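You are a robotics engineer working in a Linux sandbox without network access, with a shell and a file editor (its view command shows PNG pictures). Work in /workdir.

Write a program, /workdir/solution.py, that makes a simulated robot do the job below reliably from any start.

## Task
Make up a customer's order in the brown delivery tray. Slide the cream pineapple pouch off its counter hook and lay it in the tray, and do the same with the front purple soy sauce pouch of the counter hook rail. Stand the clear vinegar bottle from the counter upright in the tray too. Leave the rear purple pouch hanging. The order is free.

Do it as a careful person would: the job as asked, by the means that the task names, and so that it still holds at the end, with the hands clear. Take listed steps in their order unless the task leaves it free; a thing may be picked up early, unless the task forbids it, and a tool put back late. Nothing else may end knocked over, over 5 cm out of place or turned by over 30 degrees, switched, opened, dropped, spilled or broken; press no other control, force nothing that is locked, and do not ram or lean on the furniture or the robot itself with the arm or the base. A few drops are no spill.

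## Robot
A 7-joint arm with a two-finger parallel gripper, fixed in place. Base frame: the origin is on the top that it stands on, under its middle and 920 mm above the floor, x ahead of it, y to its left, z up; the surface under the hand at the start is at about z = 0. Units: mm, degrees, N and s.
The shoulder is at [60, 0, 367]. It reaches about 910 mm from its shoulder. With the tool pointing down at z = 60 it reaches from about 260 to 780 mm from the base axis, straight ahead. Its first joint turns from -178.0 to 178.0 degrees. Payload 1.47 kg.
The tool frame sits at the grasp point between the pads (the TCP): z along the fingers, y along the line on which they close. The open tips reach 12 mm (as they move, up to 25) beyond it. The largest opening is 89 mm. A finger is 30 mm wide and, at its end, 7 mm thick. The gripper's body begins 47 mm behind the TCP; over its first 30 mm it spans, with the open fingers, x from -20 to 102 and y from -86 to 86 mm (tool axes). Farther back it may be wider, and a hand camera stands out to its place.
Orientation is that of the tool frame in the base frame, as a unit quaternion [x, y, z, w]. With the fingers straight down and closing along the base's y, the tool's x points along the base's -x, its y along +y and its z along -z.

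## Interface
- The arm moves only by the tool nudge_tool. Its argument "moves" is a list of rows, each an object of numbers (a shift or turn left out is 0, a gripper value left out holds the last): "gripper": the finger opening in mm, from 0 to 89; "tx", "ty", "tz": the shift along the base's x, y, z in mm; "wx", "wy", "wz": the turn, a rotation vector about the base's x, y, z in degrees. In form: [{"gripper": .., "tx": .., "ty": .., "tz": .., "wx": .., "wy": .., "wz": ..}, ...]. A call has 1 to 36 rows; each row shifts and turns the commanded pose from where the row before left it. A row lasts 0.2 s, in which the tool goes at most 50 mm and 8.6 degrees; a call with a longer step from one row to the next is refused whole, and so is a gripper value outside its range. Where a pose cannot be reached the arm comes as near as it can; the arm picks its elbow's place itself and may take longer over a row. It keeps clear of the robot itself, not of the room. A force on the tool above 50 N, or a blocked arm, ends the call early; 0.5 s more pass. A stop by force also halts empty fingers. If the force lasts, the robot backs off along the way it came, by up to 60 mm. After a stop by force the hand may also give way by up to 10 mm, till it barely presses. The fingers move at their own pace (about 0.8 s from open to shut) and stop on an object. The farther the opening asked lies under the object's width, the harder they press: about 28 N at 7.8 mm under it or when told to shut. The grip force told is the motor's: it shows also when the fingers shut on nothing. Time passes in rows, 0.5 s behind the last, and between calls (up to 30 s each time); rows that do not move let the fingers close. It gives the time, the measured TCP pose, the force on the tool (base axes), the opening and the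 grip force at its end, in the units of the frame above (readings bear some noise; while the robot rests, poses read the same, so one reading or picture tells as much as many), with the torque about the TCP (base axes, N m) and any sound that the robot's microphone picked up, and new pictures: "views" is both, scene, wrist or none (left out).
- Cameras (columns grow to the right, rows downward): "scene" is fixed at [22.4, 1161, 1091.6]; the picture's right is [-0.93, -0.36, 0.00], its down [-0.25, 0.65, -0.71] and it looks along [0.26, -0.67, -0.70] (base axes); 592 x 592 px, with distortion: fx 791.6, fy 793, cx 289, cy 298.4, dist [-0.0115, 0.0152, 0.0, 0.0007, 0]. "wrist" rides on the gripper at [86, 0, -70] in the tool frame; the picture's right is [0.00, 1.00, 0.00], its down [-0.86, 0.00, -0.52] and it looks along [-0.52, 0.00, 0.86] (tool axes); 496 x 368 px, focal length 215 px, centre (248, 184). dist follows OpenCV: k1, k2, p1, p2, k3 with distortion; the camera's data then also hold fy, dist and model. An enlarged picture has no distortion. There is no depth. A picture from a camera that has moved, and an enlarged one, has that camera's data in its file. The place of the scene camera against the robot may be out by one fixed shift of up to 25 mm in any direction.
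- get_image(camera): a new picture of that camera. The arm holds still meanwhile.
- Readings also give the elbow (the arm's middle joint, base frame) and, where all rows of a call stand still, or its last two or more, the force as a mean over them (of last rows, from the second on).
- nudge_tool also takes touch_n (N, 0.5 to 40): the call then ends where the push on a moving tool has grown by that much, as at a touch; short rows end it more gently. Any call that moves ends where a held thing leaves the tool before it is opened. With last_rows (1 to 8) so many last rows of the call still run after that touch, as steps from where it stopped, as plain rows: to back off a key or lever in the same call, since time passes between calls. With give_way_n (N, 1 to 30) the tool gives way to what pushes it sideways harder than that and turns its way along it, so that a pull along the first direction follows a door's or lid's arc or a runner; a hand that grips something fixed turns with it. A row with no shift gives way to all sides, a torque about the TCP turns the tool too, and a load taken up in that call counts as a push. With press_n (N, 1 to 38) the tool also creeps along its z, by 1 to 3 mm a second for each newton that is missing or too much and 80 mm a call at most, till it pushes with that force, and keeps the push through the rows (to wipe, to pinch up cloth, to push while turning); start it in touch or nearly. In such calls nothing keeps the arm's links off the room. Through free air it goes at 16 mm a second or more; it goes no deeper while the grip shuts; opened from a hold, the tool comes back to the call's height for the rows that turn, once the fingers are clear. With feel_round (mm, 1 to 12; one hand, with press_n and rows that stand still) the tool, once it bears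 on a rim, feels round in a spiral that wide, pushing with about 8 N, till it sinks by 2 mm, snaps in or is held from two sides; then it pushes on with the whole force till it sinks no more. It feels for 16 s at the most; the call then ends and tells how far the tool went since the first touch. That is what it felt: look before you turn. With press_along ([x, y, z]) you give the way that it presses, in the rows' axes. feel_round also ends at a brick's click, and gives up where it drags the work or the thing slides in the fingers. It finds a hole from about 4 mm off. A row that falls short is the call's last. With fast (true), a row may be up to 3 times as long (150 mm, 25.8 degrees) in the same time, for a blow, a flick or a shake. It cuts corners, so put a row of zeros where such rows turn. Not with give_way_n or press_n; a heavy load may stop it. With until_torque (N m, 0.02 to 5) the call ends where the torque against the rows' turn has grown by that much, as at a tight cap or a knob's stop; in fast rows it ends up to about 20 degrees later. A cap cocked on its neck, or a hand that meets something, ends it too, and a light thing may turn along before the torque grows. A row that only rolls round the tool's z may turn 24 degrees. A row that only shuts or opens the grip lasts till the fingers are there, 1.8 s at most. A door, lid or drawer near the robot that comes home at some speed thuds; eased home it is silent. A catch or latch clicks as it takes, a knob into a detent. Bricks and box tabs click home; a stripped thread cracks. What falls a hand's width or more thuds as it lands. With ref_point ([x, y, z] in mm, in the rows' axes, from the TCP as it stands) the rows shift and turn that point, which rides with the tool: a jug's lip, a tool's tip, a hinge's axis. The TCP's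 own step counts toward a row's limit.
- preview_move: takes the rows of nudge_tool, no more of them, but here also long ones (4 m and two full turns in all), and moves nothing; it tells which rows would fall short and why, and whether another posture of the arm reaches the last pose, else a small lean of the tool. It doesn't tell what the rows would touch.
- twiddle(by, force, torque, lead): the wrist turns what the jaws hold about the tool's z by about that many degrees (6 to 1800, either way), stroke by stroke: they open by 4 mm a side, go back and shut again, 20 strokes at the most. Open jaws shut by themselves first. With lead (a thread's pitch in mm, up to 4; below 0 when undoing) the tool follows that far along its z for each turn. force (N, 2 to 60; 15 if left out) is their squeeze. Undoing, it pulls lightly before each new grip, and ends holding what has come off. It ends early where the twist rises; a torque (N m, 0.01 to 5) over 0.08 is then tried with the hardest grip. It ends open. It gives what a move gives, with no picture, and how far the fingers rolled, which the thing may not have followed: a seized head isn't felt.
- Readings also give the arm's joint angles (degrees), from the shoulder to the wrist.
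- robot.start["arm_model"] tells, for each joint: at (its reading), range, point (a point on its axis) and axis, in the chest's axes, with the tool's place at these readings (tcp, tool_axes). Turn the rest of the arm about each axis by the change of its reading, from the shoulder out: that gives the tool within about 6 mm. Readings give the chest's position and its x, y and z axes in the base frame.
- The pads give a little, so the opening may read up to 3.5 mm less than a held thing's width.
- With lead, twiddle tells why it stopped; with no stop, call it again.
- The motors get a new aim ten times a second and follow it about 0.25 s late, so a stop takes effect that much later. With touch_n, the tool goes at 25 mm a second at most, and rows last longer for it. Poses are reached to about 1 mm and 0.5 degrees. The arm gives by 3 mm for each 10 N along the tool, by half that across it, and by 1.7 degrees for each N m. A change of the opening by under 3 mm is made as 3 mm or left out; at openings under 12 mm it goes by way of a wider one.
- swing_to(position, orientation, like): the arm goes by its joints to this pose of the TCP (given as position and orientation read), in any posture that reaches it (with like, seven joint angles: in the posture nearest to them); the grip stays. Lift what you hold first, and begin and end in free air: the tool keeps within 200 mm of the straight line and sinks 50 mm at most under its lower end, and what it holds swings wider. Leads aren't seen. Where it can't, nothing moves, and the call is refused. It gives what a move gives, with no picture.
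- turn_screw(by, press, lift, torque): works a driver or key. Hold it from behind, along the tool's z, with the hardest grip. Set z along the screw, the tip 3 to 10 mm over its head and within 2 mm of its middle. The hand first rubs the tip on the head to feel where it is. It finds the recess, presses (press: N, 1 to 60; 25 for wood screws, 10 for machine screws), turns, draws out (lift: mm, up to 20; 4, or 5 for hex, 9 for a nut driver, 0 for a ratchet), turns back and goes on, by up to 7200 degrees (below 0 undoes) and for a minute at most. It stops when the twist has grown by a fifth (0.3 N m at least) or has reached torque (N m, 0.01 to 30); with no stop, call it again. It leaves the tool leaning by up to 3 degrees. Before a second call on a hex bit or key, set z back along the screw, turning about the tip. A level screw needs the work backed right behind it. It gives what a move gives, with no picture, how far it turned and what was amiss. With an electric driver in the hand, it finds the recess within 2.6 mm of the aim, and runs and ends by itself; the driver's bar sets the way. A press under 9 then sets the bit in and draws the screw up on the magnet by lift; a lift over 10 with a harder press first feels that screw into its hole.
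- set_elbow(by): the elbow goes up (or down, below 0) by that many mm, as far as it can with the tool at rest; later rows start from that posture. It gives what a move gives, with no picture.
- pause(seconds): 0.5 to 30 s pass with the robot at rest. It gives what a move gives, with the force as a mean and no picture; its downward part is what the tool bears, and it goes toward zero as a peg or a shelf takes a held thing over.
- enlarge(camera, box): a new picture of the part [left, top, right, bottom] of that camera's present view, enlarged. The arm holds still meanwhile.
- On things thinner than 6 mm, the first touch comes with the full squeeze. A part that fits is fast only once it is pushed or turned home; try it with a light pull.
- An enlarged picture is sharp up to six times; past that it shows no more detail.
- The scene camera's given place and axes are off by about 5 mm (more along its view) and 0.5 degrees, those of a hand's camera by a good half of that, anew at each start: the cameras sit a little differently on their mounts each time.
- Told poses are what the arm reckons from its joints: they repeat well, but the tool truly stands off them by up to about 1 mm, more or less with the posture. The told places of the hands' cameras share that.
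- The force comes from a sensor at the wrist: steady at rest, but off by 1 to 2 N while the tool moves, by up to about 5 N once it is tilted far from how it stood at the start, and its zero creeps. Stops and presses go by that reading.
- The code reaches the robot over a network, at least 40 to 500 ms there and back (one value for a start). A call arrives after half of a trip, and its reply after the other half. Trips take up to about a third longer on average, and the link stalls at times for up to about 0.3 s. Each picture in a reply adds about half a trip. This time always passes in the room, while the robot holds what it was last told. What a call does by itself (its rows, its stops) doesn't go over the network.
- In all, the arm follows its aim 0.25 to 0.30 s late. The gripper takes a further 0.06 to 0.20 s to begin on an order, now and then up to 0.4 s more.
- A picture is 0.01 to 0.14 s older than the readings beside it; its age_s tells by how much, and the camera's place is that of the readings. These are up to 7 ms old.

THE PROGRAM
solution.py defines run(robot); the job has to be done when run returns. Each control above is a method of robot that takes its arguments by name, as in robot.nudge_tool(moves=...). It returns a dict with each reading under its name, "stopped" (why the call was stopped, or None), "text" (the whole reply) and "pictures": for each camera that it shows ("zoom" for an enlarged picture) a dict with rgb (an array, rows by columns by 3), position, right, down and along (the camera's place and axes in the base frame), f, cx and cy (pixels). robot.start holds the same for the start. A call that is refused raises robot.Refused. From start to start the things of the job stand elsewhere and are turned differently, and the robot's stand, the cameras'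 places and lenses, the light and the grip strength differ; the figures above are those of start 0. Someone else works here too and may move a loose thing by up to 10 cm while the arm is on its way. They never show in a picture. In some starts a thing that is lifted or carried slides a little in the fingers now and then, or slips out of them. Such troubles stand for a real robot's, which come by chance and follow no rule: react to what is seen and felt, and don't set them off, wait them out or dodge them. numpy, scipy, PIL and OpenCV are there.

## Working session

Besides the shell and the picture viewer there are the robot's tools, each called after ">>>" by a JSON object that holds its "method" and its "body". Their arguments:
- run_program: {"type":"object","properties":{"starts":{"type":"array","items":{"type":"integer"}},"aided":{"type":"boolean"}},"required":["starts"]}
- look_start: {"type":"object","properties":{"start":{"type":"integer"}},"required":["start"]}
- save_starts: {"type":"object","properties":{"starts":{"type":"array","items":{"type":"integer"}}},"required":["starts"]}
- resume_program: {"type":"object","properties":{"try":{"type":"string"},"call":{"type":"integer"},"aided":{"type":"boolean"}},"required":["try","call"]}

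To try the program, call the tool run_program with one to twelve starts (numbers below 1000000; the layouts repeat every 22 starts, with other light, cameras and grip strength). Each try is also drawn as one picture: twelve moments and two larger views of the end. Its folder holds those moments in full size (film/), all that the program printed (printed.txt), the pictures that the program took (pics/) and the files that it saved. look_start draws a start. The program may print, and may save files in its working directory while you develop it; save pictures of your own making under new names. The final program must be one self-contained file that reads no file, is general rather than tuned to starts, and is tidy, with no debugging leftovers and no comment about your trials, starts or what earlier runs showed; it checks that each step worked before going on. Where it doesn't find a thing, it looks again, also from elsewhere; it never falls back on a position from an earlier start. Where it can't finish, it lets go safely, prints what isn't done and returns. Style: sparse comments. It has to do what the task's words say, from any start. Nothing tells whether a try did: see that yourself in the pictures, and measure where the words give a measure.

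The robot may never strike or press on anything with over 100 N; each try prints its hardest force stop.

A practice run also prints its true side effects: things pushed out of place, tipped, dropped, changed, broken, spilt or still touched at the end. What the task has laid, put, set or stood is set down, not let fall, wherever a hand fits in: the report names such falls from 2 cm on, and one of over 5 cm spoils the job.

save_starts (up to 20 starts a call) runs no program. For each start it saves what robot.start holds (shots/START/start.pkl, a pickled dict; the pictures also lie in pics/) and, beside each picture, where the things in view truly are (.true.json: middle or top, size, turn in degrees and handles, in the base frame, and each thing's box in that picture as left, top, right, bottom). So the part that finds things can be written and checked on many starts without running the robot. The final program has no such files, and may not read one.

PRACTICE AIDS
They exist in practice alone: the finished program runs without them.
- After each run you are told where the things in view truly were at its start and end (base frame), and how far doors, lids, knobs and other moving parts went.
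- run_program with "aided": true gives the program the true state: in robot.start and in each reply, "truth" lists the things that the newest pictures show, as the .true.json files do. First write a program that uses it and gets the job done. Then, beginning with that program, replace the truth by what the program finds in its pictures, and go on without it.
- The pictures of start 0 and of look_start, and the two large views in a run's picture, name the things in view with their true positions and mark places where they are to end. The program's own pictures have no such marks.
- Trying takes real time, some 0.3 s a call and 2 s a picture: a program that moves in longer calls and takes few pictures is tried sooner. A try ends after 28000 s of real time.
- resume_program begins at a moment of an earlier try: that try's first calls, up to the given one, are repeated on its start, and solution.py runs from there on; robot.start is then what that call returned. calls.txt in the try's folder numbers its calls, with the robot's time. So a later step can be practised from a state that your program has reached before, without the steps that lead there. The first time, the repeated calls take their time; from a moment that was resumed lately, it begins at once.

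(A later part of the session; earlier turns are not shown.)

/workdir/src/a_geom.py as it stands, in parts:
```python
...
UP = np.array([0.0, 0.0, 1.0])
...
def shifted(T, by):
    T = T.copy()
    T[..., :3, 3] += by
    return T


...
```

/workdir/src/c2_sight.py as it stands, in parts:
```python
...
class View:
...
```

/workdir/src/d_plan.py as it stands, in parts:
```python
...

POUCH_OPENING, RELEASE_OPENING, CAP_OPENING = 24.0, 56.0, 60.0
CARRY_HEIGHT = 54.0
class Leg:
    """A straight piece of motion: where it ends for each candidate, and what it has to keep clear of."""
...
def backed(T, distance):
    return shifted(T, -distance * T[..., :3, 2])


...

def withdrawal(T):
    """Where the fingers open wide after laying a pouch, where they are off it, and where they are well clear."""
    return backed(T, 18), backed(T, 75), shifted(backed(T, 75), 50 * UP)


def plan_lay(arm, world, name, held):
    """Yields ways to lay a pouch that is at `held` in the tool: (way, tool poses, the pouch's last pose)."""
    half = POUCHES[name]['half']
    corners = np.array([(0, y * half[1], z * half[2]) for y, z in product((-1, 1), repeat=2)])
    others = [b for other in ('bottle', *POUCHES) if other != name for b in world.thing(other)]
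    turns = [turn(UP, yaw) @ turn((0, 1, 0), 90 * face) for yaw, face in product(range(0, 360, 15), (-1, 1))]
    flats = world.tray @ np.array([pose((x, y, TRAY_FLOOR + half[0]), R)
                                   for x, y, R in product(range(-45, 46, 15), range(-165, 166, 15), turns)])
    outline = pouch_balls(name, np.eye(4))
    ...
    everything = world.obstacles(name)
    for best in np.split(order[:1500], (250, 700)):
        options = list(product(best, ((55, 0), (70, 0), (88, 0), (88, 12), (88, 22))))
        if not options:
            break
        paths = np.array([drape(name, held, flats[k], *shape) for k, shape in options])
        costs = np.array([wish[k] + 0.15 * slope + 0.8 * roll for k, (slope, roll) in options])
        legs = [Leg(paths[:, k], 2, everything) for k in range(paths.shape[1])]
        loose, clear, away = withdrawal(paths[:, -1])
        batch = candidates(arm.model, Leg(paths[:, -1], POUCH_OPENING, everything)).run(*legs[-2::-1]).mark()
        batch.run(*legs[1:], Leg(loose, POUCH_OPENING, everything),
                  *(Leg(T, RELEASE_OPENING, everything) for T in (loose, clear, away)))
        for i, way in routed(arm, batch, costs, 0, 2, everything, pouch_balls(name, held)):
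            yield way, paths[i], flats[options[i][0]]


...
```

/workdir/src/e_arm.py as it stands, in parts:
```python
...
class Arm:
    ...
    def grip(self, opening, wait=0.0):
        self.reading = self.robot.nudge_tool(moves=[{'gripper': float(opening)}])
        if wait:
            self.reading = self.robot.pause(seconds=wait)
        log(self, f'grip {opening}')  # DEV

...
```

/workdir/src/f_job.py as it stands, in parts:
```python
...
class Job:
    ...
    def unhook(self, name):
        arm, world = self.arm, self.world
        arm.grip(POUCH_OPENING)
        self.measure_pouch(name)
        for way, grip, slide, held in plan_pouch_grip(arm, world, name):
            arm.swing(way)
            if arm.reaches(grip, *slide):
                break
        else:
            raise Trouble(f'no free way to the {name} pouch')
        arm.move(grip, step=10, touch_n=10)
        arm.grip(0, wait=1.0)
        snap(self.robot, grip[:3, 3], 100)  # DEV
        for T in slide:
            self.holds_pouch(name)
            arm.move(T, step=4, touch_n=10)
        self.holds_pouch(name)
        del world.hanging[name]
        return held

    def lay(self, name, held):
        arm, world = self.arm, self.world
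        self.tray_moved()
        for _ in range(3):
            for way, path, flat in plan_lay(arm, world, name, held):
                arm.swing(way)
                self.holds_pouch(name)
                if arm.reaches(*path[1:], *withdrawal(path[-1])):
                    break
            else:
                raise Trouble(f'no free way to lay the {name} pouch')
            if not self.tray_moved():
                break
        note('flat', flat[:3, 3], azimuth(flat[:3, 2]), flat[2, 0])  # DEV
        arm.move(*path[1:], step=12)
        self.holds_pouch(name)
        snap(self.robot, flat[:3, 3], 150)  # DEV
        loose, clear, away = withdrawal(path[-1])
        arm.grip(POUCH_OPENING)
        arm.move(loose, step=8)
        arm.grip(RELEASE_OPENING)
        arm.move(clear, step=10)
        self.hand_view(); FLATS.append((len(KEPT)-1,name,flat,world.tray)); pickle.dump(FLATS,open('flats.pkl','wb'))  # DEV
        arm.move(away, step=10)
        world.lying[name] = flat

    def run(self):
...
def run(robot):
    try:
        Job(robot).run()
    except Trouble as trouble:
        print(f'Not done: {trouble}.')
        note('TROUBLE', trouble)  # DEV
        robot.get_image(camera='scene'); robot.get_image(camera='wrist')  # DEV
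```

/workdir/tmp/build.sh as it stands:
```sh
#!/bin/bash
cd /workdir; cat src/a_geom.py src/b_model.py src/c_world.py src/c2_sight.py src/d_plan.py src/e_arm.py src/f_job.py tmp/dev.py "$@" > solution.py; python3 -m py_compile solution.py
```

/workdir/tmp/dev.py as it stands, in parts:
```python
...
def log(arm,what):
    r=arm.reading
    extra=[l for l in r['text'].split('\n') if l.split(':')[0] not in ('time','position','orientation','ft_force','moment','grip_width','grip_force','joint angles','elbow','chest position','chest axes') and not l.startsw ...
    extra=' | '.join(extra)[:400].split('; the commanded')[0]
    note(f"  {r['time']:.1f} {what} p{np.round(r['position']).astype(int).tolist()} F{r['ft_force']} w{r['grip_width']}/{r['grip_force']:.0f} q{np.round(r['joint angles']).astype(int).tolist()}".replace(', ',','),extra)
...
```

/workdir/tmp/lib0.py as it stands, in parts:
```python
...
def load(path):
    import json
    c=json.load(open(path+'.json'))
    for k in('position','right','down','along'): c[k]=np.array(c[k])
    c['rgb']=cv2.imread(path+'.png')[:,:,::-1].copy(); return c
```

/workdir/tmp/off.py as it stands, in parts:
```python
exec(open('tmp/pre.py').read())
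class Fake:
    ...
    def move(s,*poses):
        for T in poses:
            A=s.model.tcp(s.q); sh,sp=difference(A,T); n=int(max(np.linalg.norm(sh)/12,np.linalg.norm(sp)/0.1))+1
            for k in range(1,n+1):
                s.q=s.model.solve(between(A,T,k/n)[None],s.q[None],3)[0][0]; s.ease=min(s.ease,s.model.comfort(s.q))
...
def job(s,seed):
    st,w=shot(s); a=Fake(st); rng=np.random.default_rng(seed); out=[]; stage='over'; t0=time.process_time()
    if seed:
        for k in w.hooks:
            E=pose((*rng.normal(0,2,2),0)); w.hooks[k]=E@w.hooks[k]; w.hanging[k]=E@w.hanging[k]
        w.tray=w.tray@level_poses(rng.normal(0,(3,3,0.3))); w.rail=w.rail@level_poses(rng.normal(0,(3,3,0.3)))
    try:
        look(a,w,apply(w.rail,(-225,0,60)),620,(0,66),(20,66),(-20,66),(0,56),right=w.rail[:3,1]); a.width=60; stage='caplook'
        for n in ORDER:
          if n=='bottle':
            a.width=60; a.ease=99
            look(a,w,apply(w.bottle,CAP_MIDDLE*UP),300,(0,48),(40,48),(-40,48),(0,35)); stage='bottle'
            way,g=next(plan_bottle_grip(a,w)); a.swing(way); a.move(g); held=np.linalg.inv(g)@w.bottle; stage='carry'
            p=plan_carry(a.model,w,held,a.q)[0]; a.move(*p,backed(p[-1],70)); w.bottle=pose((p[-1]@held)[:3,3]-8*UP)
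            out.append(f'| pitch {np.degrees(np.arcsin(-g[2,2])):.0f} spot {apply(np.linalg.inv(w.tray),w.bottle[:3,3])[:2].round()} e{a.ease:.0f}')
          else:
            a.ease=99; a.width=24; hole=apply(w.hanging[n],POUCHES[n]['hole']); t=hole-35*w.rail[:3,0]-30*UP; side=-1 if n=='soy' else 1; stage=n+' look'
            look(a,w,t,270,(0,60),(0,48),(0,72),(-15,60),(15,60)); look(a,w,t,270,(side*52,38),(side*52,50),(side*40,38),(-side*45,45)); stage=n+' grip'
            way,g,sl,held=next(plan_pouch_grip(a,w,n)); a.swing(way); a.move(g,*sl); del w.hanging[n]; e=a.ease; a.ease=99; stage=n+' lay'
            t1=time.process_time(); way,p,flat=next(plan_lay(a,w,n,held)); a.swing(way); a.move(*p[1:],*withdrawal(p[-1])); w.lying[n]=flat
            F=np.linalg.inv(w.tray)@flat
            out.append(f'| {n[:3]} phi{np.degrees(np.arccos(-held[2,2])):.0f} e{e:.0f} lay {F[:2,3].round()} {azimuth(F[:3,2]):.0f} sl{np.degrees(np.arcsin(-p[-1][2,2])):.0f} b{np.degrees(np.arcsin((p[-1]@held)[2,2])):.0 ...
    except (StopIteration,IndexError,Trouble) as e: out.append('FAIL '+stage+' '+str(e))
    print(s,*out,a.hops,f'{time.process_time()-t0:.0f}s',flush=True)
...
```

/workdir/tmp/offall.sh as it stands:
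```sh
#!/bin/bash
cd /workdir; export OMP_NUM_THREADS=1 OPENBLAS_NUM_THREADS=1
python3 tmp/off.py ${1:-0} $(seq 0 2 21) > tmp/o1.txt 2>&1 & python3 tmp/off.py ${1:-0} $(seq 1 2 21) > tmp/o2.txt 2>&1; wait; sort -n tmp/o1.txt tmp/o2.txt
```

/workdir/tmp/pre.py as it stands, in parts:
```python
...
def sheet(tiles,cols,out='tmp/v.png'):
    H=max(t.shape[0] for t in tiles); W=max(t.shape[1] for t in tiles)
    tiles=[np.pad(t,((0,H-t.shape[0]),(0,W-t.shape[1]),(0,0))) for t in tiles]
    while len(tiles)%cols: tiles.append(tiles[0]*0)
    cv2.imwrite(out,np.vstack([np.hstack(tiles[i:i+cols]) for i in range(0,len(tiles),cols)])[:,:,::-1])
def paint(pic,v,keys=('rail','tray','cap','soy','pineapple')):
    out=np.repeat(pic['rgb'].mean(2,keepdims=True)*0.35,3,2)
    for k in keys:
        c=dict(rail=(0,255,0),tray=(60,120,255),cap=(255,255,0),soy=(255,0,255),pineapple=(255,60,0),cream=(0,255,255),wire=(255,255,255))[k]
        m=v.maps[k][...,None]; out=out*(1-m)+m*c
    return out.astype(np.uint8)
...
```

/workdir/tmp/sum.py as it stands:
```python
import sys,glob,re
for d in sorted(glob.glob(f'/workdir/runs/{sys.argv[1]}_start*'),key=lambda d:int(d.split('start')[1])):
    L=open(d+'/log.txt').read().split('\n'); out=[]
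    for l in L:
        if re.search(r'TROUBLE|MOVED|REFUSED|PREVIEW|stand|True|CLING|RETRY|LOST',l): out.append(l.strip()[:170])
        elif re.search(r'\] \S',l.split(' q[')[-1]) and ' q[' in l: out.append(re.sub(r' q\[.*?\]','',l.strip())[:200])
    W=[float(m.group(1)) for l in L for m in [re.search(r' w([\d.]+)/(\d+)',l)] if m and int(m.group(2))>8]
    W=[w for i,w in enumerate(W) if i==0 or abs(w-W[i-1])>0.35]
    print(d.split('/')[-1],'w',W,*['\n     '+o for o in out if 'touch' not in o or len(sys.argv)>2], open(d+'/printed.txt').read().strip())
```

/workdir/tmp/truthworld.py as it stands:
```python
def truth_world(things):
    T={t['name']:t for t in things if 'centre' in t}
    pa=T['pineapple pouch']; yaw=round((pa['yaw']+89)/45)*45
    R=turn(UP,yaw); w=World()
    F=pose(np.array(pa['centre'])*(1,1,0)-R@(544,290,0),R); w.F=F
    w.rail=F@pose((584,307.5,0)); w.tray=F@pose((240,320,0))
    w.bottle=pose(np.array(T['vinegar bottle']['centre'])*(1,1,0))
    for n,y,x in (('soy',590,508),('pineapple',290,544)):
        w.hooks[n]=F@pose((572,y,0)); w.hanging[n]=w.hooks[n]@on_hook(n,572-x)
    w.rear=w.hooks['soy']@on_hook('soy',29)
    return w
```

>>> {"method": "run_program", "body": {"starts": [40,42,43,44,45,47,48,49,50,51,52,53]}}

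```text
start 40: the program ran to its end; ended at 174 s after 101 calls; force stops 0; side effects: none; picture: runs/025_start40/film.png
truly, at the start (base frame, mm): soy sauce pouch middle [508.0, 697.0, 194.0], turned -89.0 degrees; delivery tray top [240.0, 420.0, 4.0], turned 0.0 degrees; pineapple pouch middle [544.0, 390.0, 216.0], turned -89.0 degrees; vinegar bottle middle [530.0, 164.0, 94.0], turned -88.0 degrees
truly, at the end (base frame, mm): soy sauce pouch middle [235.0, 488.0, 13.0]; delivery tray top [240.0, 420.0, 4.0], turned 0.0 degrees; pineapple pouch middle [261.0, 344.0, 11.0]; vinegar bottle middle [186.0, 591.0, 98.0], turned -88.0 degrees; bottle cap middle [186.0, 591.0, 187.0], turned -88.0 degrees; third counter hook middle [486.0, 390.0, 295.0], turned -90.0 degrees

start 42: the program ran to its end; ended at 172 s after 98 calls; force stops 0; side effects: none; picture: runs/025_start42/film.png
truly, at the start (base frame, mm): soy sauce pouch middle [781.0, 64.0, 194.0], turned -134.0 degrees; delivery tray top [396.0, 57.0, 4.0], turned -45.0 degrees; pineapple pouch middle [590.0, -179.0, 216.0], turned -134.0 degrees; vinegar bottle middle [282.0, -407.0, 94.0], turned -175.0 degrees; third counter hook middle [549.0, -139.0, 294.0], turned -135.0 degrees; delivery tray middle [396.0, 57.0, 20.0], turned -45.0 degrees
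truly, at the end (base frame, mm): soy sauce pouch middle [440.0, 124.0, 12.0]; delivery tray top [396.0, 57.0, 4.0], turned -45.0 degrees; pineapple pouch middle [332.0, -68.0, 11.0]; vinegar bottle middle [480.0, 217.0, 98.0], turned -144.0 degrees; bottle cap middle [480.0, 217.0, 187.0], turned -144.0 degrees; third counter hook middle [549.0, -139.0, 295.0], turned -135.0 degrees

start 43: the program ran to its end; ended at 150 s after 100 calls; force stops 0; side effects: none; picture: runs/025_start43/film.png
truly, at the start (base frame, mm): soy sauce pouch middle [508.0, 697.0, 194.0], turned -89.0 degrees; delivery tray top [240.0, 420.0, 4.0], turned 0.0 degrees; pineapple pouch middle [544.0, 390.0, 216.0], turned -89.0 degrees; vinegar bottle middle [418.0, 163.0, 94.0], turned 43.0 degrees; bottle cap middle [418.0, 163.0, 183.0], turned 43.0 degrees; third counter hook middle [486.0, 390.0, 294.0], turned -90.0 degrees; spare hook middle [237.0, 24.0, 9.0], turned 36.0 degrees; spare hook middle [246.0, -68.0, 9.0], turned 40.0 degrees
truly, at the end (base frame, mm): soy sauce pouch middle [241.0, 503.0, 13.0]; delivery tray top [240.0, 420.0, 4.0], turned 0.0 degrees; pineapple pouch middle [254.0, 350.0, 11.0]; vinegar bottle middle [184.0, 595.0, 98.0], turned 43.0 degrees; bottle cap middle [184.0, 595.0, 187.0], turned 43.0 degrees; third counter hook middle [486.0, 390.0, 295.0], turned -90.0 degrees

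start 44: the program ran to its end; ended at 195 s after 104 calls; force stops 0; side effects: soy pack was dropped, not set down; picture: runs/025_start44/film.png
truly, at the start (base frame, mm): soy sauce pouch middle [508.0, 597.0, 194.0], turned -89.0 degrees; delivery tray top [240.0, 320.0, 4.0], turned 0.0 degrees; pineapple pouch middle [544.0, 290.0, 216.0], turned -89.0 degrees; vinegar bottle middle [575.0, 143.0, 94.0], turned 2.0 degrees; third counter hook middle [486.0, 290.0, 294.0], turned -90.0 degrees; bottle cap middle [575.0, 143.0, 183.0], turned 2.0 degrees; spare hook middle [237.0, -76.0, 9.0], turned 36.0 degrees; peanut bag middle [199.0, 0.0, 10.0], turned -92.0 degrees
truly, at the end (base frame, mm): soy sauce pouch middle [250.0, 382.0, 13.0]; delivery tray top [240.0, 320.0, 4.0], turned 0.0 degrees; pineapple pouch middle [233.0, 224.0, 11.0]; vinegar bottle middle [190.0, 489.0, 98.0], turned 62.0 degrees; bottle cap middle [190.0, 489.0, 187.0], turned 62.0 degrees; third counter hook middle [486.0, 291.0, 295.0], turned -90.0 degrees

start 45: the program ran to its end; ended at 167 s after 99 calls; force stops 0; side effects: none; picture: runs/025_start45/film.png
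truly, at the start (base frame, mm): soy sauce pouch middle [508.0, 597.0, 194.0], turned -89.0 degrees; delivery tray top [240.0, 320.0, 4.0], turned 0.0 degrees; pineapple pouch middle [544.0, 290.0, 216.0], turned -89.0 degrees; vinegar bottle middle [531.0, 59.0, 94.0], turned 50.0 degrees; bottle cap middle [531.0, 59.0, 183.0], turned 50.0 degrees; third counter hook middle [486.0, 290.0, 294.0], turned -90.0 degrees; spare hook middle [237.0, -76.0, 9.0], turned 36.0 degrees; peanut bag middle [199.0, 0.0, 10.0], turned -92.0 degrees; spare hook middle [246.0, -168.0, 9.0], turned 40.0 degrees
truly, at the end (base frame, mm): soy sauce pouch middle [278.0, 336.0, 13.0]; delivery tray top [240.0, 320.0, 4.0], turned 0.0 degrees; pineapple pouch middle [243.0, 168.0, 11.0]; vinegar bottle middle [188.0, 487.0, 98.0], turned 51.0 degrees; bottle cap middle [188.0, 487.0, 187.0], turned 51.0 degrees; third counter hook middle [486.0, 291.0, 295.0], turned -90.0 degrees

start 47: the program ran to its end; ended at 162 s after 109 calls; force stops 0; side effects: none; picture: runs/025_start47/film.png
truly, at the start (base frame, mm): soy sauce pouch middle [508.0, 597.0, 194.0], turned -89.0 degrees; delivery tray top [240.0, 320.0, 4.0], turned 0.0 degrees; pineapple pouch middle [544.0, 290.0, 216.0], turned -89.0 degrees; vinegar bottle middle [489.0, -132.0, 94.0], turned 163.0 degrees; bottle cap middle [489.0, -132.0, 183.0], turned 162.0 degrees; third counter hook middle [486.0, 290.0, 294.0], turned -90.0 degrees; spare hook middle [237.0, -76.0, 9.0], turned 36.0 degrees; spare hook middle [246.0, -168.0, 9.0], turned 40.0 degrees
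truly, at the end (base frame, mm): soy sauce pouch middle [298.0, 344.0, 13.0]; delivery tray top [240.0, 320.0, 4.0], turned 0.0 degrees; pineapple pouch middle [259.0, 174.0, 11.0]; vinegar bottle middle [190.0, 490.0, 98.0], turned -137.0 degrees; third counter hook middle [486.0, 291.0, 295.0], turned -90.0 degrees
truly, parts that move: shop scale tare button slides from 0 (shut) to 2 (open) mm: -0 at the start, -0 to -0 on the way, -0 at the end

start 48: the program ran to its end; ended at 189 s after 99 calls; force stops 0; side effects: none; picture: runs/025_start48/film.png
truly, at the start (base frame, mm): soy sauce pouch middle [53.0, 558.0, 194.0], turned 1.0 degrees; delivery tray top [330.0, 290.0, 4.0], turned 90.0 degrees; pineapple pouch middle [360.0, 594.0, 216.0], turned 1.0 degrees; vinegar bottle middle [730.0, 460.0, 94.0], turned 2.0 degrees; delivery tray middle [330.0, 290.0, 20.0], turned 90.0 degrees
truly, at the end (base frame, mm): soy sauce pouch middle [394.0, 283.0, 13.0]; delivery tray top [330.0, 290.0, 4.0], turned 90.0 degrees; pineapple pouch middle [255.0, 271.0, 11.0]; vinegar bottle middle [503.0, 238.0, 98.0], turned 32.0 degrees; bottle cap middle [503.0, 238.0, 187.0], turned 32.0 degrees; third counter hook middle [360.0, 536.0, 295.0], turned 0.0 degrees

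start 49: the program ran to its end; ended at 181 s after 96 calls; force stops 0; side effects: none; picture: runs/025_start49/film.png
truly, at the start (base frame, mm): soy sauce pouch middle [508.0, 597.0, 194.0], turned -89.0 degrees; delivery tray top [240.0, 320.0, 4.0], turned 0.0 degrees; pineapple pouch middle [544.0, 290.0, 216.0], turned -89.0 degrees; vinegar bottle middle [539.0, 121.0, 94.0], turned 124.0 degrees; third counter hook middle [486.0, 290.0, 294.0], turned -90.0 degrees; first counter hook middle [486.0, 590.0, 294.0], turned -90.0 degrees
truly, at the end (base frame, mm): soy sauce pouch middle [290.0, 343.0, 13.0]; delivery tray top [240.0, 320.0, 4.0], turned 0.0 degrees; pineapple pouch middle [255.0, 173.0, 11.0]; vinegar bottle middle [186.0, 494.0, 98.0], turned 124.0 degrees; bottle cap middle [186.0, 494.0, 187.0], turned 124.0 degrees; third counter hook middle [486.0, 290.0, 295.0], turned -90.0 degrees

start 50: the program ran to its end; ended at 179 s after 100 calls; force stops 0; side effects: none; picture: runs/025_start50/film.png
truly, at the start (base frame, mm): soy sauce pouch middle [508.0, 697.0, 194.0], turned -89.0 degrees; delivery tray top [240.0, 420.0, 4.0], turned 0.0 degrees; pineapple pouch middle [544.0, 390.0, 216.0], turned -89.0 degrees; vinegar bottle middle [493.0, 117.0, 94.0], turned 86.0 degrees; bottle cap middle [493.0, 117.0, 183.0], turned 85.0 degrees; third counter hook middle [486.0, 390.0, 294.0], turned -90.0 degrees; spare hook middle [237.0, 24.0, 9.0], turned 36.0 degrees; spare hook middle [246.0, -68.0, 9.0], turned 40.0 degrees; peanut bag middle [199.0, 100.0, 10.0], turned -92.0 degrees
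truly, at the end (base frame, mm): soy sauce pouch middle [234.0, 476.0, 13.0]; delivery tray top [240.0, 420.0, 4.0], turned 0.0 degrees; pineapple pouch middle [253.0, 336.0, 11.0]; vinegar bottle middle [185.0, 594.0, 98.0], turned 85.0 degrees; bottle cap middle [185.0, 594.0, 187.0], turned 85.0 degrees; third counter hook middle [486.0, 390.0, 295.0], turned -90.0 degrees

start 51: the program ran to its end; ended at 168 s after 101 calls; force stops 0; side effects: none; picture: runs/025_start51/film.png
truly, at the start (base frame, mm): soy sauce pouch middle [508.0, 697.0, 194.0], turned -89.0 degrees; delivery tray top [240.0, 420.0, 4.0], turned 0.0 degrees; pineapple pouch middle [544.0, 390.0, 216.0], turned -89.0 degrees; vinegar bottle middle [428.0, 59.0, 94.0], turned 141.0 degrees; third counter hook middle [486.0, 390.0, 294.0], turned -90.0 degrees; delivery tray middle [240.0, 420.0, 20.0], turned 0.0 degrees; first counter hook middle [486.0, 690.0, 294.0], turned -90.0 degrees
truly, at the end (base frame, mm): soy sauce pouch middle [269.0, 492.0, 16.0]; delivery tray top [240.0, 420.0, 4.0], turned 0.0 degrees; pineapple pouch middle [249.0, 340.0, 11.0]; vinegar bottle middle [182.0, 594.0, 98.0], turned 141.0 degrees; bottle cap middle [182.0, 594.0, 187.0], turned 141.0 degrees; third counter hook middle [486.0, 390.0, 295.0], turned -90.0 degrees

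start 52: the program ran to its end; ended at 147 s after 97 calls; force stops 0; side effects: none; picture: runs/025_start52/film.png
truly, at the start (base frame, mm): soy sauce pouch middle [508.0, 597.0, 194.0], turned -89.0 degrees; delivery tray top [240.0, 320.0, 4.0], turned 0.0 degrees; pineapple pouch middle [544.0, 290.0, 216.0], turned -89.0 degrees; vinegar bottle middle [499.0, 11.0, 94.0], turned 76.0 degrees; third counter hook middle [486.0, 290.0, 294.0], turned -90.0 degrees; bottle cap middle [499.0, 11.0, 183.0], turned 76.0 degrees
truly, at the end (base frame, mm): soy sauce pouch middle [284.0, 331.0, 13.0]; delivery tray top [240.0, 320.0, 4.0], turned 0.0 degrees; pineapple pouch middle [246.0, 177.0, 11.0]; vinegar bottle middle [190.0, 495.0, 98.0], turned 76.0 degrees; bottle cap middle [190.0, 495.0, 187.0], turned 76.0 degrees; third counter hook middle [486.0, 289.0, 295.0], turned -90.0 degrees

start 53: the program ran to its end; ended at 152 s after 100 calls; force stops 0; side effects: none; picture: runs/025_start53/film.png
truly, at the start (base frame, mm): soy sauce pouch middle [508.0, 697.0, 194.0], turned -89.0 degrees; delivery tray top [240.0, 420.0, 4.0], turned 0.0 degrees; pineapple pouch middle [544.0, 390.0, 216.0], turned -89.0 degrees; vinegar bottle middle [336.0, 111.0, 94.0], turned -84.0 degrees; bottle cap middle [336.0, 111.0, 183.0], turned -84.0 degrees
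truly, at the end (base frame, mm): soy sauce pouch middle [237.0, 492.0, 13.0]; delivery tray top [240.0, 420.0, 4.0], turned 0.0 degrees; pineapple pouch middle [264.0, 332.0, 11.0]; vinegar bottle middle [188.0, 589.0, 98.0], turned -84.0 degrees; bottle cap middle [188.0, 589.0, 187.0], turned -84.0 degrees; third counter hook middle [486.0, 391.0, 295.0], turned -90.0 degrees
```

```bash
cd /workdir && python3 tmp/sum.py 025
```

```text
025_start40 w [30.7, 9.9, 1.6, 4.8, 1.9] 
     42.4 move p[184,592,195] F[0.1,0.3,-3.0] w30.7/23 stopped in row 17: the force on the tool changed by as much as was asked 
025_start42 w [30.8, 5.2, 1.6, 5.2, 1.6] 
     37.7 move p[480,218,197] F[0.3,-0.2,-2.7] w30.8/25 stopped in row 15: the force on the tool changed by as much as was asked 
025_start43 w [31.0, 10.4, 1.4, 4.0, 1.4] 
     34.1 move p[186,594,196] F[-0.3,-0.1,-2.5] w31.0/25 stopped in row 16: the force on the tool changed by as much as was asked 
025_start44 w [30.4, 5.1, 1.5, 2.9, 1.5, 2.1, 1.5, 2.1, 1.5, 2.1, 1.5] 
     47.4 move p[190,487,194] F[-1.7,0.4,-4.8] w30.4/28 stopped in row 17: the force on the tool changed by as much as was asked 
025_start45 w [30.9, 4.8, 1.7] 
     38.6 move p[185,490,194] F[-0.3,0.4,-2.3] w30.9/28 stopped in row 17: the force on the tool changed by as much as was asked 
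025_start47 w [30.8, 4.8, 1.6, 4.8, 1.6] 
     44.0 move p[192,490,197] F[0.0,0.2,-2.1] w30.8/28 stopped in row 17: the force on the tool changed by as much as was asked 
025_start48 w [30.8, 4.8, 1.5, 2.1, 1.5, 2.1, 1.5, 4.4, 1.5] 
     45.7 move p[501,231,194] F[-0.1,0.7,-2.9] w30.8/27 stopped in row 17: the force on the tool changed by as much as was asked 
025_start49 w [30.4, 5.2, 1.5] 
     40.5 move p[185,494,196] F[0.1,0.2,-3.0] w30.4/28 stopped in row 16: the force on the tool changed by as much as was asked 
025_start50 w [30.4, 9.9, 1.5, 4.9, 1.5, 1.9, 1.5] 
     42.7 move p[184,595,197] F[-0.4,-0.3,-2.1] w30.4/28 stopped in row 18: the force on the tool changed by as much as was asked 
025_start51 w [30.7, 9.9, 1.7, 3.6, 1.7] 
     38.6 move p[182,595,197] F[0.0,0.1,-1.9] w30.7/28 stopped in row 17: the force on the tool changed by as much as was asked 
025_start52 w [30.7, 4.8, 1.7] 
     35.6 move p[191,494,197] F[0.1,0.0,-2.5] w30.7/28 stopped in row 17: the force on the tool changed by as much as was asked 
025_start53 w [30.8, 10.3, 1.5, 11.7, 1.5] 
     32.4 move p[188,591,197] F[0.1,-0.2,-2.7] w30.8/28 stopped in row 16: the force on the tool changed by as much as was asked 
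```

```bash
cd /workdir; awk '/grip 0/{n++} n==2' runs/025_start44/log.txt | cut -c1-100 | head -32; python3 - <<'E'
exec(open('tmp/pre.py').read())
tiles=[]
for s in (40,42,43,44,45,47,48,49,50,51,52,53):
    K=pickle.load(open(f'runs/025_start{s}/views.pkl','rb')); F=pickle.load(open(f'runs/025_start{s}/flats.pkl','rb'))
    for k,*_ in F:
        t=cv2.resize(K[k][0]['rgb'],None,fx=0.55,fy=0.55,interpolation=cv2.INTER_AREA); cv2.putText(t,str(s),(3,14),0,0.5,(255,0,0)); tiles.append(t)
sheet(tiles,6)
E
```

```text
  80.2 grip 0 p[500,628,272] F[0.1,-0.9,-0.4] w5.1/27 q[54,46,2,69,-5,39,-28] 
  83.4 move p[467,627,278] F[-0.3,0.3,-2.3] w1.5/25 q[48,48,11,61,4,54,-37] 
  86.3 move p[429,629,279] F[0.1,-0.3,-2.1] w1.5/25 q[49,43,12,70,4,50,-35] 
  88.6 move p[402,628,280] F[-0.8,-0.5,-1.3] w2.9/26 q[45,47,18,64,12,60,-37] 
  90.2 move p[393,629,286] F[-0.8,0.2,-2.2] w1.5/25 q[43,52,20,55,16,70,-35] 
  92.7 move p[373,629,302] F[-1.1,0.3,-2.9] w1.5/25 q[43,48,21,60,17,69,-34] 
  95.5 move p[346,628,331] F[-0.5,0.1,-3.0] w1.5/25 q[48,35,18,75,9,57,-31] 
tray check [-0.3  0.4  0. ] 0.3 0.52 False
  99.2 swing dq 0.2 p[338,555,387] F[-0.6,0.1,-2.3] w1.5/25 q[47,20,17,85,4,65,-14] 
  101.5 swing dq 0.4 p[328,510,289] F[0.2,-0.2,-1.9] w1.5/25 q[59,18,10,102,-26,56,51] 
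  103.8 swing dq 0.3 p[298,480,226] F[0.9,-0.6,-1.6] w2.1/25 q[73,17,3,120,-56,49,116] 
tray check [-0.1 -0.2  0. ] 0.2 0.51 False
flat [288.9 379.5  17. ] -90.5884776120541 -0.9999999999999999
  110.3 move p[297,341,66] F[0.9,-0.6,-0.6] w1.5/25 q[70,25,-4,140,-95,34,158] 
  112.3 grip 24.0 p[296,342,66] F[0.7,-0.5,-0.6] w23.9/0 q[70,25,-4,140,-95,33,159] 
  113.8 move p[285,340,80] F[0.8,-0.4,-0.9] w23.9/0 q[71,21,-3,142,-92,34,156] 
  115.3 grip 56.0 p[285,341,80] F[0.6,-0.5,-1.0] w55.7/0 q[70,21,-3,142,-92,34,156] 
  117.3 move p[248,339,124] F[1.0,-0.3,-1.0] w55.7/0 q[73,11,1,148,-81,38,148] 
   view 6
  119.8 move p[249,340,174] F[0.7,-0.5,-1.3] w55.7/0 q[72,1,2,150,-70,40,137] 
  121.8 swing dq 4.9 p[140,359,314] F[0.6,-0.4,-1.6] w55.7/0 q[86,-11,4,131,-23,72,141] 
   view 7
  123.8 grip 24.0 p[140,360,315] F[0.7,-0.7,-1.2] w23.9/0 q[86,-10,4,131,-23,73,141] 
  126.2 swing dq 4.2 p[397,343,393] F[1.1,-0.6,0.5] w23.6/0 q[68,-4,-5,119,-45,69,145] 
   view 8
  130.9 swing dq 1.1 p[384,357,373] F[0.7,-0.6,0.9] w23.6/0 q[68,4,1,115,-51,79,32] 
   view 9
  world rail [586.1 308.4] -0.1 tray [243.3 319.9] -0.6 bottle [189.2 492. ] {'soy': (array([577. , 
  134.9 swing dq 0.6 p[531,327,349] F[0.9,-0.4,0.2] w23.6/0 q[38,6,1,112,-22,44,-38] 
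  138.9 move p[529,327,279] F[0.9,-0.3,0.3] w23.9/0 q[38,11,0,118,-26,35,-32] 
```

View /workdir/tmp/v.png

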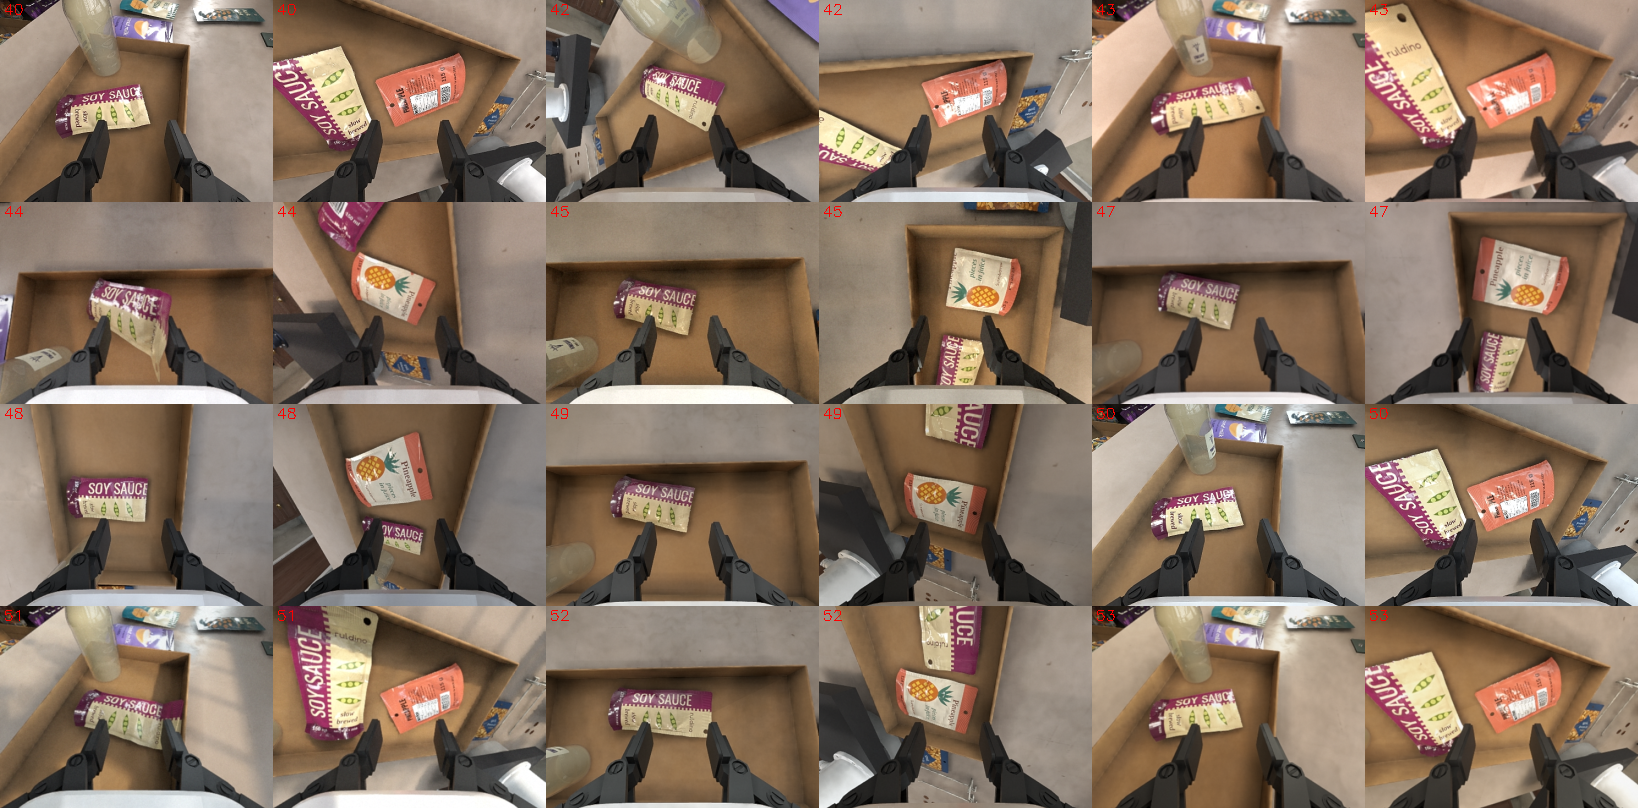

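```bash
cd /workdir && python3 - <<'E'
s=open('src/d_plan.py').read()
a=s.index("def withdrawal("); b=s.index("def plan_lay(")
s=s[:a]+'''def withdrawal(T, flat):
    """Where the opened fingers have brushed the flap flat, where they are off it, and where they are well clear."""
    T = shifted(T, 24 * flat[..., :3, 2])
    return backed(T, 10), backed(T, 70), shifted(backed(T, 70), 50 * UP)


'''+s[b:]
s=s.replace("withdrawal(paths[:, -1])","withdrawal(paths[:, -1], flats[[k for k, _ in options]])")
s=s.replace("POUCH_OPENING, RELEASE_OPENING, CAP_OPENING = 24.0, 56.0, 60.0","PINCH, POUCH_OPENING, RELEASE_OPENING, CAP_OPENING = 3.0, 24.0, 56.0, 60.0")
s=s.replace("""            batch.run(*legs[1:], Leg(loose""","XX")
s=s.replace("""        batch.run(*legs[1:], Leg(loose, POUCH_OPENING, everything),
                  *(Leg(T, RELEASE_OPENING, everything) for T in (loose, clear, away)))""","""        batch.run(*legs[1:], Leg(loose, POUCH_OPENING, everything), Leg(clear, POUCH_OPENING, everything),
                  Leg(clear, RELEASE_OPENING, everything), Leg(away, RELEASE_OPENING, everything))""")
open('src/d_plan.py','w').write(s)
s=open('src/f_job.py').read()
s=s.replace("withdrawal(path[-1])","withdrawal(path[-1], flat)").replace("arm.grip(0, wait=1.0)","arm.grip(PINCH, wait=1.0)")
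s=s.replace("""        arm.move(loose, step=8)
        arm.grip(RELEASE_OPENING)
        arm.move(clear, step=10)
""","""        arm.move(loose, clear, step=8)
        arm.grip(RELEASE_OPENING)
""")
open('src/f_job.py','w').write(s)
s=open('tmp/off.py').read(); open('tmp/off.py','w').write(s.replace("withdrawal(p[-1])","withdrawal(p[-1],flat)"))
E
tmp/build.sh; tmp/offall.sh 0 | grep -c FAIL
cat > tmp/rel.py <<'E'
exec(open('tmp/pre.py').read())
tiles=[]
for d in sorted(glob.glob(f'runs/{sys.argv[1]}_start*'),key=lambda d:int(d.split('start')[1])):
    try: K=pickle.load(open(d+'/views.pkl','rb')); F=pickle.load(open(d+'/flats.pkl','rb'))
    except Exception: continue
    for k,*_ in F:
        t=cv2.resize(K[k][0]['rgb'][:330,50:446],None,fx=0.5,fy=0.5,interpolation=cv2.INTER_AREA); cv2.putText(t,d.split('start')[1],(3,14),0,0.5,(255,0,0)); tiles.append(t)
sheet(tiles,8)
E
```

```text
0
```

>>> {"method": "run_program", "body": {"starts": [44,45,40,48]}}

```text
start 44: the program ran to its end; ended at 193 s after 103 calls; force stops 0; side effects: none; picture: runs/026_start44/film.png
truly, at the start (base frame, mm): soy sauce pouch middle [508.0, 597.0, 194.0], turned -89.0 degrees; delivery tray top [240.0, 320.0, 4.0], turned 0.0 degrees; pineapple pouch middle [544.0, 290.0, 216.0], turned -89.0 degrees; vinegar bottle middle [575.0, 143.0, 94.0], turned 2.0 degrees; third counter hook middle [486.0, 290.0, 294.0], turned -90.0 degrees; bottle cap middle [575.0, 143.0, 183.0], turned 2.0 degrees; spare hook middle [237.0, -76.0, 9.0], turned 36.0 degrees; peanut bag middle [199.0, 0.0, 10.0], turned -92.0 degrees
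truly, at the end (base frame, mm): soy sauce pouch middle [289.0, 346.0, 13.0]; delivery tray top [240.0, 320.0, 4.0], turned 0.0 degrees; pineapple pouch middle [253.0, 187.0, 11.0]; vinegar bottle middle [190.0, 489.0, 98.0], turned 62.0 degrees; bottle cap middle [190.0, 489.0, 187.0], turned 62.0 degrees; third counter hook middle [486.0, 289.0, 295.0], turned -90.0 degrees

start 45: the program ran to its end; ended at 166 s after 96 calls; force stops 0; side effects: none; picture: runs/026_start45/film.png
truly, at the start (base frame, mm): soy sauce pouch middle [508.0, 597.0, 194.0], turned -89.0 degrees; delivery tray top [240.0, 320.0, 4.0], turned 0.0 degrees; pineapple pouch middle [544.0, 290.0, 216.0], turned -89.0 degrees; vinegar bottle middle [531.0, 59.0, 94.0], turned 50.0 degrees; bottle cap middle [531.0, 59.0, 183.0], turned 50.0 degrees; third counter hook middle [486.0, 290.0, 294.0], turned -90.0 degrees; spare hook middle [237.0, -76.0, 9.0], turned 36.0 degrees; peanut bag middle [199.0, 0.0, 10.0], turned -92.0 degrees; spare hook middle [246.0, -168.0, 9.0], turned 40.0 degrees
truly, at the end (base frame, mm): soy sauce pouch middle [284.0, 349.0, 13.0]; delivery tray top [240.0, 320.0, 4.0], turned 0.0 degrees; pineapple pouch middle [234.0, 177.0, 11.0]; vinegar bottle middle [190.0, 490.0, 98.0], turned 51.0 degrees; bottle cap middle [190.0, 490.0, 187.0], turned 51.0 degrees; third counter hook middle [486.0, 291.0, 295.0], turned -90.0 degrees

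start 40: the program ran to its end; ended at 177 s after 100 calls; force stops 0; side effects: none; picture: runs/026_start40/film.png
truly, at the start (base frame, mm): soy sauce pouch middle [508.0, 697.0, 194.0], turned -89.0 degrees; delivery tray top [240.0, 420.0, 4.0], turned 0.0 degrees; pineapple pouch middle [544.0, 390.0, 216.0], turned -89.0 degrees; vinegar bottle middle [530.0, 164.0, 94.0], turned -88.0 degrees
truly, at the end (base frame, mm): soy sauce pouch middle [244.0, 493.0, 13.0]; delivery tray top [240.0, 420.0, 4.0], turned 0.0 degrees; pineapple pouch middle [252.0, 348.0, 11.0]; vinegar bottle middle [185.0, 592.0, 98.0], turned -88.0 degrees; bottle cap middle [185.0, 592.0, 187.0], turned -88.0 degrees; third counter hook middle [486.0, 390.0, 295.0], turned -90.0 degrees

start 48: the program ran to its end; ended at 192 s after 98 calls; force stops 0; side effects: none; picture: runs/026_start48/film.png
truly, at the start (base frame, mm): soy sauce pouch middle [53.0, 558.0, 194.0], turned 1.0 degrees; delivery tray top [330.0, 290.0, 4.0], turned 90.0 degrees; pineapple pouch middle [360.0, 594.0, 216.0], turned 1.0 degrees; vinegar bottle middle [730.0, 460.0, 94.0], turned 2.0 degrees; delivery tray middle [330.0, 290.0, 20.0], turned 90.0 degrees
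truly, at the end (base frame, mm): soy sauce pouch middle [380.0, 284.0, 13.0]; delivery tray top [330.0, 290.0, 4.0], turned 90.0 degrees; pineapple pouch middle [242.0, 295.0, 11.0]; vinegar bottle middle [503.0, 236.0, 98.0], turned 32.0 degrees; bottle cap middle [503.0, 236.0, 187.0], turned 32.0 degrees; third counter hook middle [359.0, 536.0, 295.0], turned 0.0 degrees
```

```bash
cd /workdir && for s in 44 45 40 48; do grep -o " w[0-9]\.[0-9]/[0-9]*\| w1[0-9]\.[0-9]/[0-9]*\|grip 3" runs/026_start$s/log.txt | tr -d '\n'; echo; done; python3 tmp/rel.py 026
```

```text
grip 3 w5.1/26 w1.5/25 w1.5/25 w1.5/24 w1.5/25 w1.5/24 w1.5/24 w1.5/24 w1.5/24 w1.5/24 w1.5/25grip 3 w4.8/27 w1.5/25 w1.5/24 w1.5/24 w1.5/24 w1.5/24 w1.5/24 w1.5/25 w1.5/25 w1.5/25
grip 3 w4.8/26 w1.7/25 w1.7/25 w1.7/24 w1.7/24 w1.7/25 w1.7/25 w1.7/25 w1.7/25 w2.1/25grip 3 w4.4/26 w1.7/25 w1.7/24 w1.7/25 w1.7/24 w1.7/24 w1.7/25 w1.7/25 w1.7/24 w1.7/24
grip 3 w9.9/14 w1.6/20 w1.6/20 w1.6/19 w1.6/19 w1.6/19 w1.6/20 w1.6/20 w1.6/20 w1.6/19grip 3 w4.8/21 w1.6/19 w1.6/20 w1.6/20 w1.6/20 w1.6/20 w1.6/20 w1.6/19 w1.6/19 w1.6/20 w1.9/20
grip 3 w4.8/25 w1.5/23 w1.5/24 w1.5/24 w1.5/24 w1.5/23 w1.5/24 w1.5/24 w1.5/24 w1.5/24grip 3 w4.8/25 w1.5/23 w1.5/24 w1.5/23 w1.5/24 w1.5/24 w1.5/24 w1.5/23 w1.5/23 w1.5/24
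```

View /workdir/tmp/v.png

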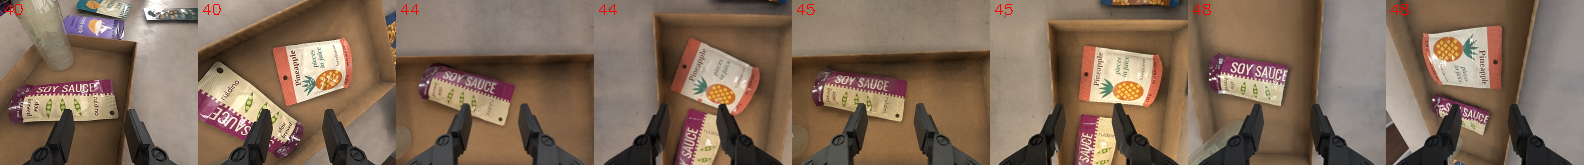

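```bash
cd /workdir && python3 - <<'E'
import glob,re,numpy as np
out=[]
for d in sorted(glob.glob('runs/01[456]_*')+glob.glob('runs/02[56]_*')):
    L=open(d+'/log.txt').read()
    B=[np.array(m.split(),float) for m in re.findall(r'bottle \[([^\]]*)\]',L)]
    off=re.findall(r'cap offset \[([^\]]*)\] ([\d.-]+)',L); foot=re.findall(r'foot \[([^\]]*)\]',L)
    out.append(f"{d[5:].replace('_start','/')}: {np.linalg.norm(B[0]-B[1]):.0f} {[ (round(float(np.linalg.norm(np.array(o.split(),float)))),m) for o,m in off]} z{foot[0].split()[2] if foot else ''}".replace("'",""))
print('; '.join(out))
E
cat runs/025_start44/film/../calls.txt | wc -l; grep -h -i "sound\|thud\|slip\|left" runs/0[12]*/log.txt | cut -c1-260 | head
```

```text
014/0: 2 [(2, 0.77), (2, 0.84)] z4.5; 014/13: 1 [(4, 0.85), (1, 0.85)] z4.2; 014/17: 8 [(1, 0.78), (1, 0.69)] z4.6; 014/4: 3 [(2, 0.91), (2, 0.89)] z3.8; 015/0: 0 [(2, 0.71), (2, 0.87)] z3.9; 015/13: 2 [(3, 0.84), (1, 0.86)] z3.9; 015/17: 8 [(1, 0.7), (1, 0.71)] z4.2; 015/4: 3 [(1, 0.92), (1, 0.91)] z4.1; 015/41: 7 [(5, 0.29), (6, 0.25), (5, 0.3), (6, 0.3)] z4.6; 015/46: 2 [(1, 0.88), (1, 0.89)] z4.3; 015/54: 5 [(2, 0.47), (2, 0.69)] z4.3; 015/63: 8 [(3, 0.36), (2, 0.41)] z3.9; 016/13: 2 [(3, 0.85), (1, 0.86)] z4.; 016/63: 8 [(3, 0.32), (2, 0.43)] z4.3; 025/40: 2 [(2, 0.75), (1, 0.77)] z4.2; 025/42: 1 [(3, 0.89), (1, 0.89)] z4.1; 025/43: 1 [(2, 0.9), (1, 0.86)] z4.1; 025/44: 3 [(2, 0.71), (2, 0.8)] z3.9; 025/45: 5 [(3, 0.68), (1, 0.67)] z4.; 025/47: 1 [(5, 0.87), (1, 0.86)] z4.; 025/48: 2 [(3, 0.9), (1, 0.9)] z3.5; 025/49: 1 [(2, 0.71), (2, 0.79)] z4.1; 025/50: 2 [(2, 0.82), (0, 0.82)] z4.; 025/51: 4 [(1, 0.88), (1, 0.85)] z4.2; 025/52: 5 [(2, 0.71), (2, 0.73)] z5.; 025/53: 3 [(3, 0.9), (1, 0.86)] z4.2; 026/40: 2 [(2, 0.76), (1, 0.77)] z4.5; 026/44: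 3 [(2, 0.73), (3, 0.78)] z4.8; 026/45: 5 [(3, 0.67), (1, 0.65)] z4.; 026/48: 2 [(3, 0.89), (1, 0.89)] z3.2
104
```

```bash
cd /workdir && python3 - <<'E'
import glob,re,numpy as np
T={40:(530,164),42:(282,-407),43:(418,163),44:(575,143),45:(531,59),47:(489,-132),48:(730,460),49:(539,121),50:(493,117),51:(428,59),52:(499,11),53:(336,111)}
print({s:(np.array(re.findall(r'bottle \[([^\]]*)\]',open(f'runs/025_start{s}/log.txt').read())[1].split(),float)-t).round().tolist() for s,t in T.items()})
exec(open('tmp/pre.py').read())
tiles=[]
for r,ks in (('015_start41',(2,3)),('015_start63',(2,)),('015_start54',(2,))):
    K=pickle.load(open(f'runs/{r}/views.pkl','rb'))
    for k in ks:
        pic,cam,gain=K[k]; v=View(pic,gain); tiles+= [pic['rgb'][40:260,130:370],paint(pic,v,('cap',))[40:260,130:370]]
sheet(tiles,8)
E
```

```text
{40: [1.0, 1.0], 42: [2.0, 0.0], 43: [1.0, 1.0], 44: [4.0, 1.0], 45: [0.0, 1.0], 47: [10.0, -2.0], 48: [-2.0, 4.0], 49: [4.0, 0.0], 50: [1.0, 2.0], 51: [0.0, 1.0], 52: [4.0, -2.0], 53: [3.0, 2.0]}
```

View /workdir/tmp/v.png

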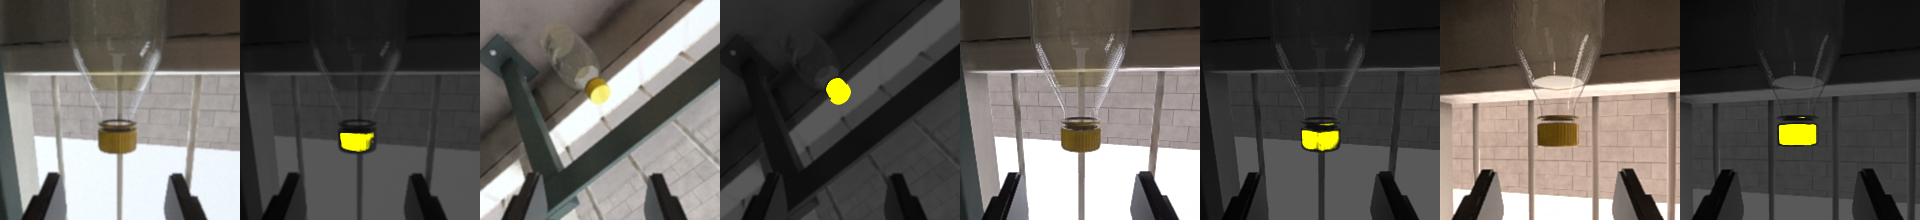

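```bash
cd /workdir && python3 - <<'E'
exec(open('tmp/pre.py').read())
tiles=[]
for s in (40,42,43,44,45,47,48,49,50,51,52,53):
    a=cv2.imread(f'runs/025_start{s}/pics/000_scene.png'); b=cv2.imread(sorted(glob.glob(f'runs/025_start{s}/pics/*scene.png'))[-1])
    g=lambda x: cv2.GaussianBlur(x.astype(np.float32).mean(2),(0,0),1)
    A,B=g(a),g(b); B*=np.median(A)/np.median(B)
    t=np.clip(np.dstack([A,B,B]),0,255).astype(np.uint8); t=cv2.resize(t,(300,300),interpolation=cv2.INTER_AREA); cv2.putText(t,str(s),(3,14),0,0.5,(255,255,0)); tiles.append(t)
sheet(tiles,6)
E
```

```text
(no output)
```

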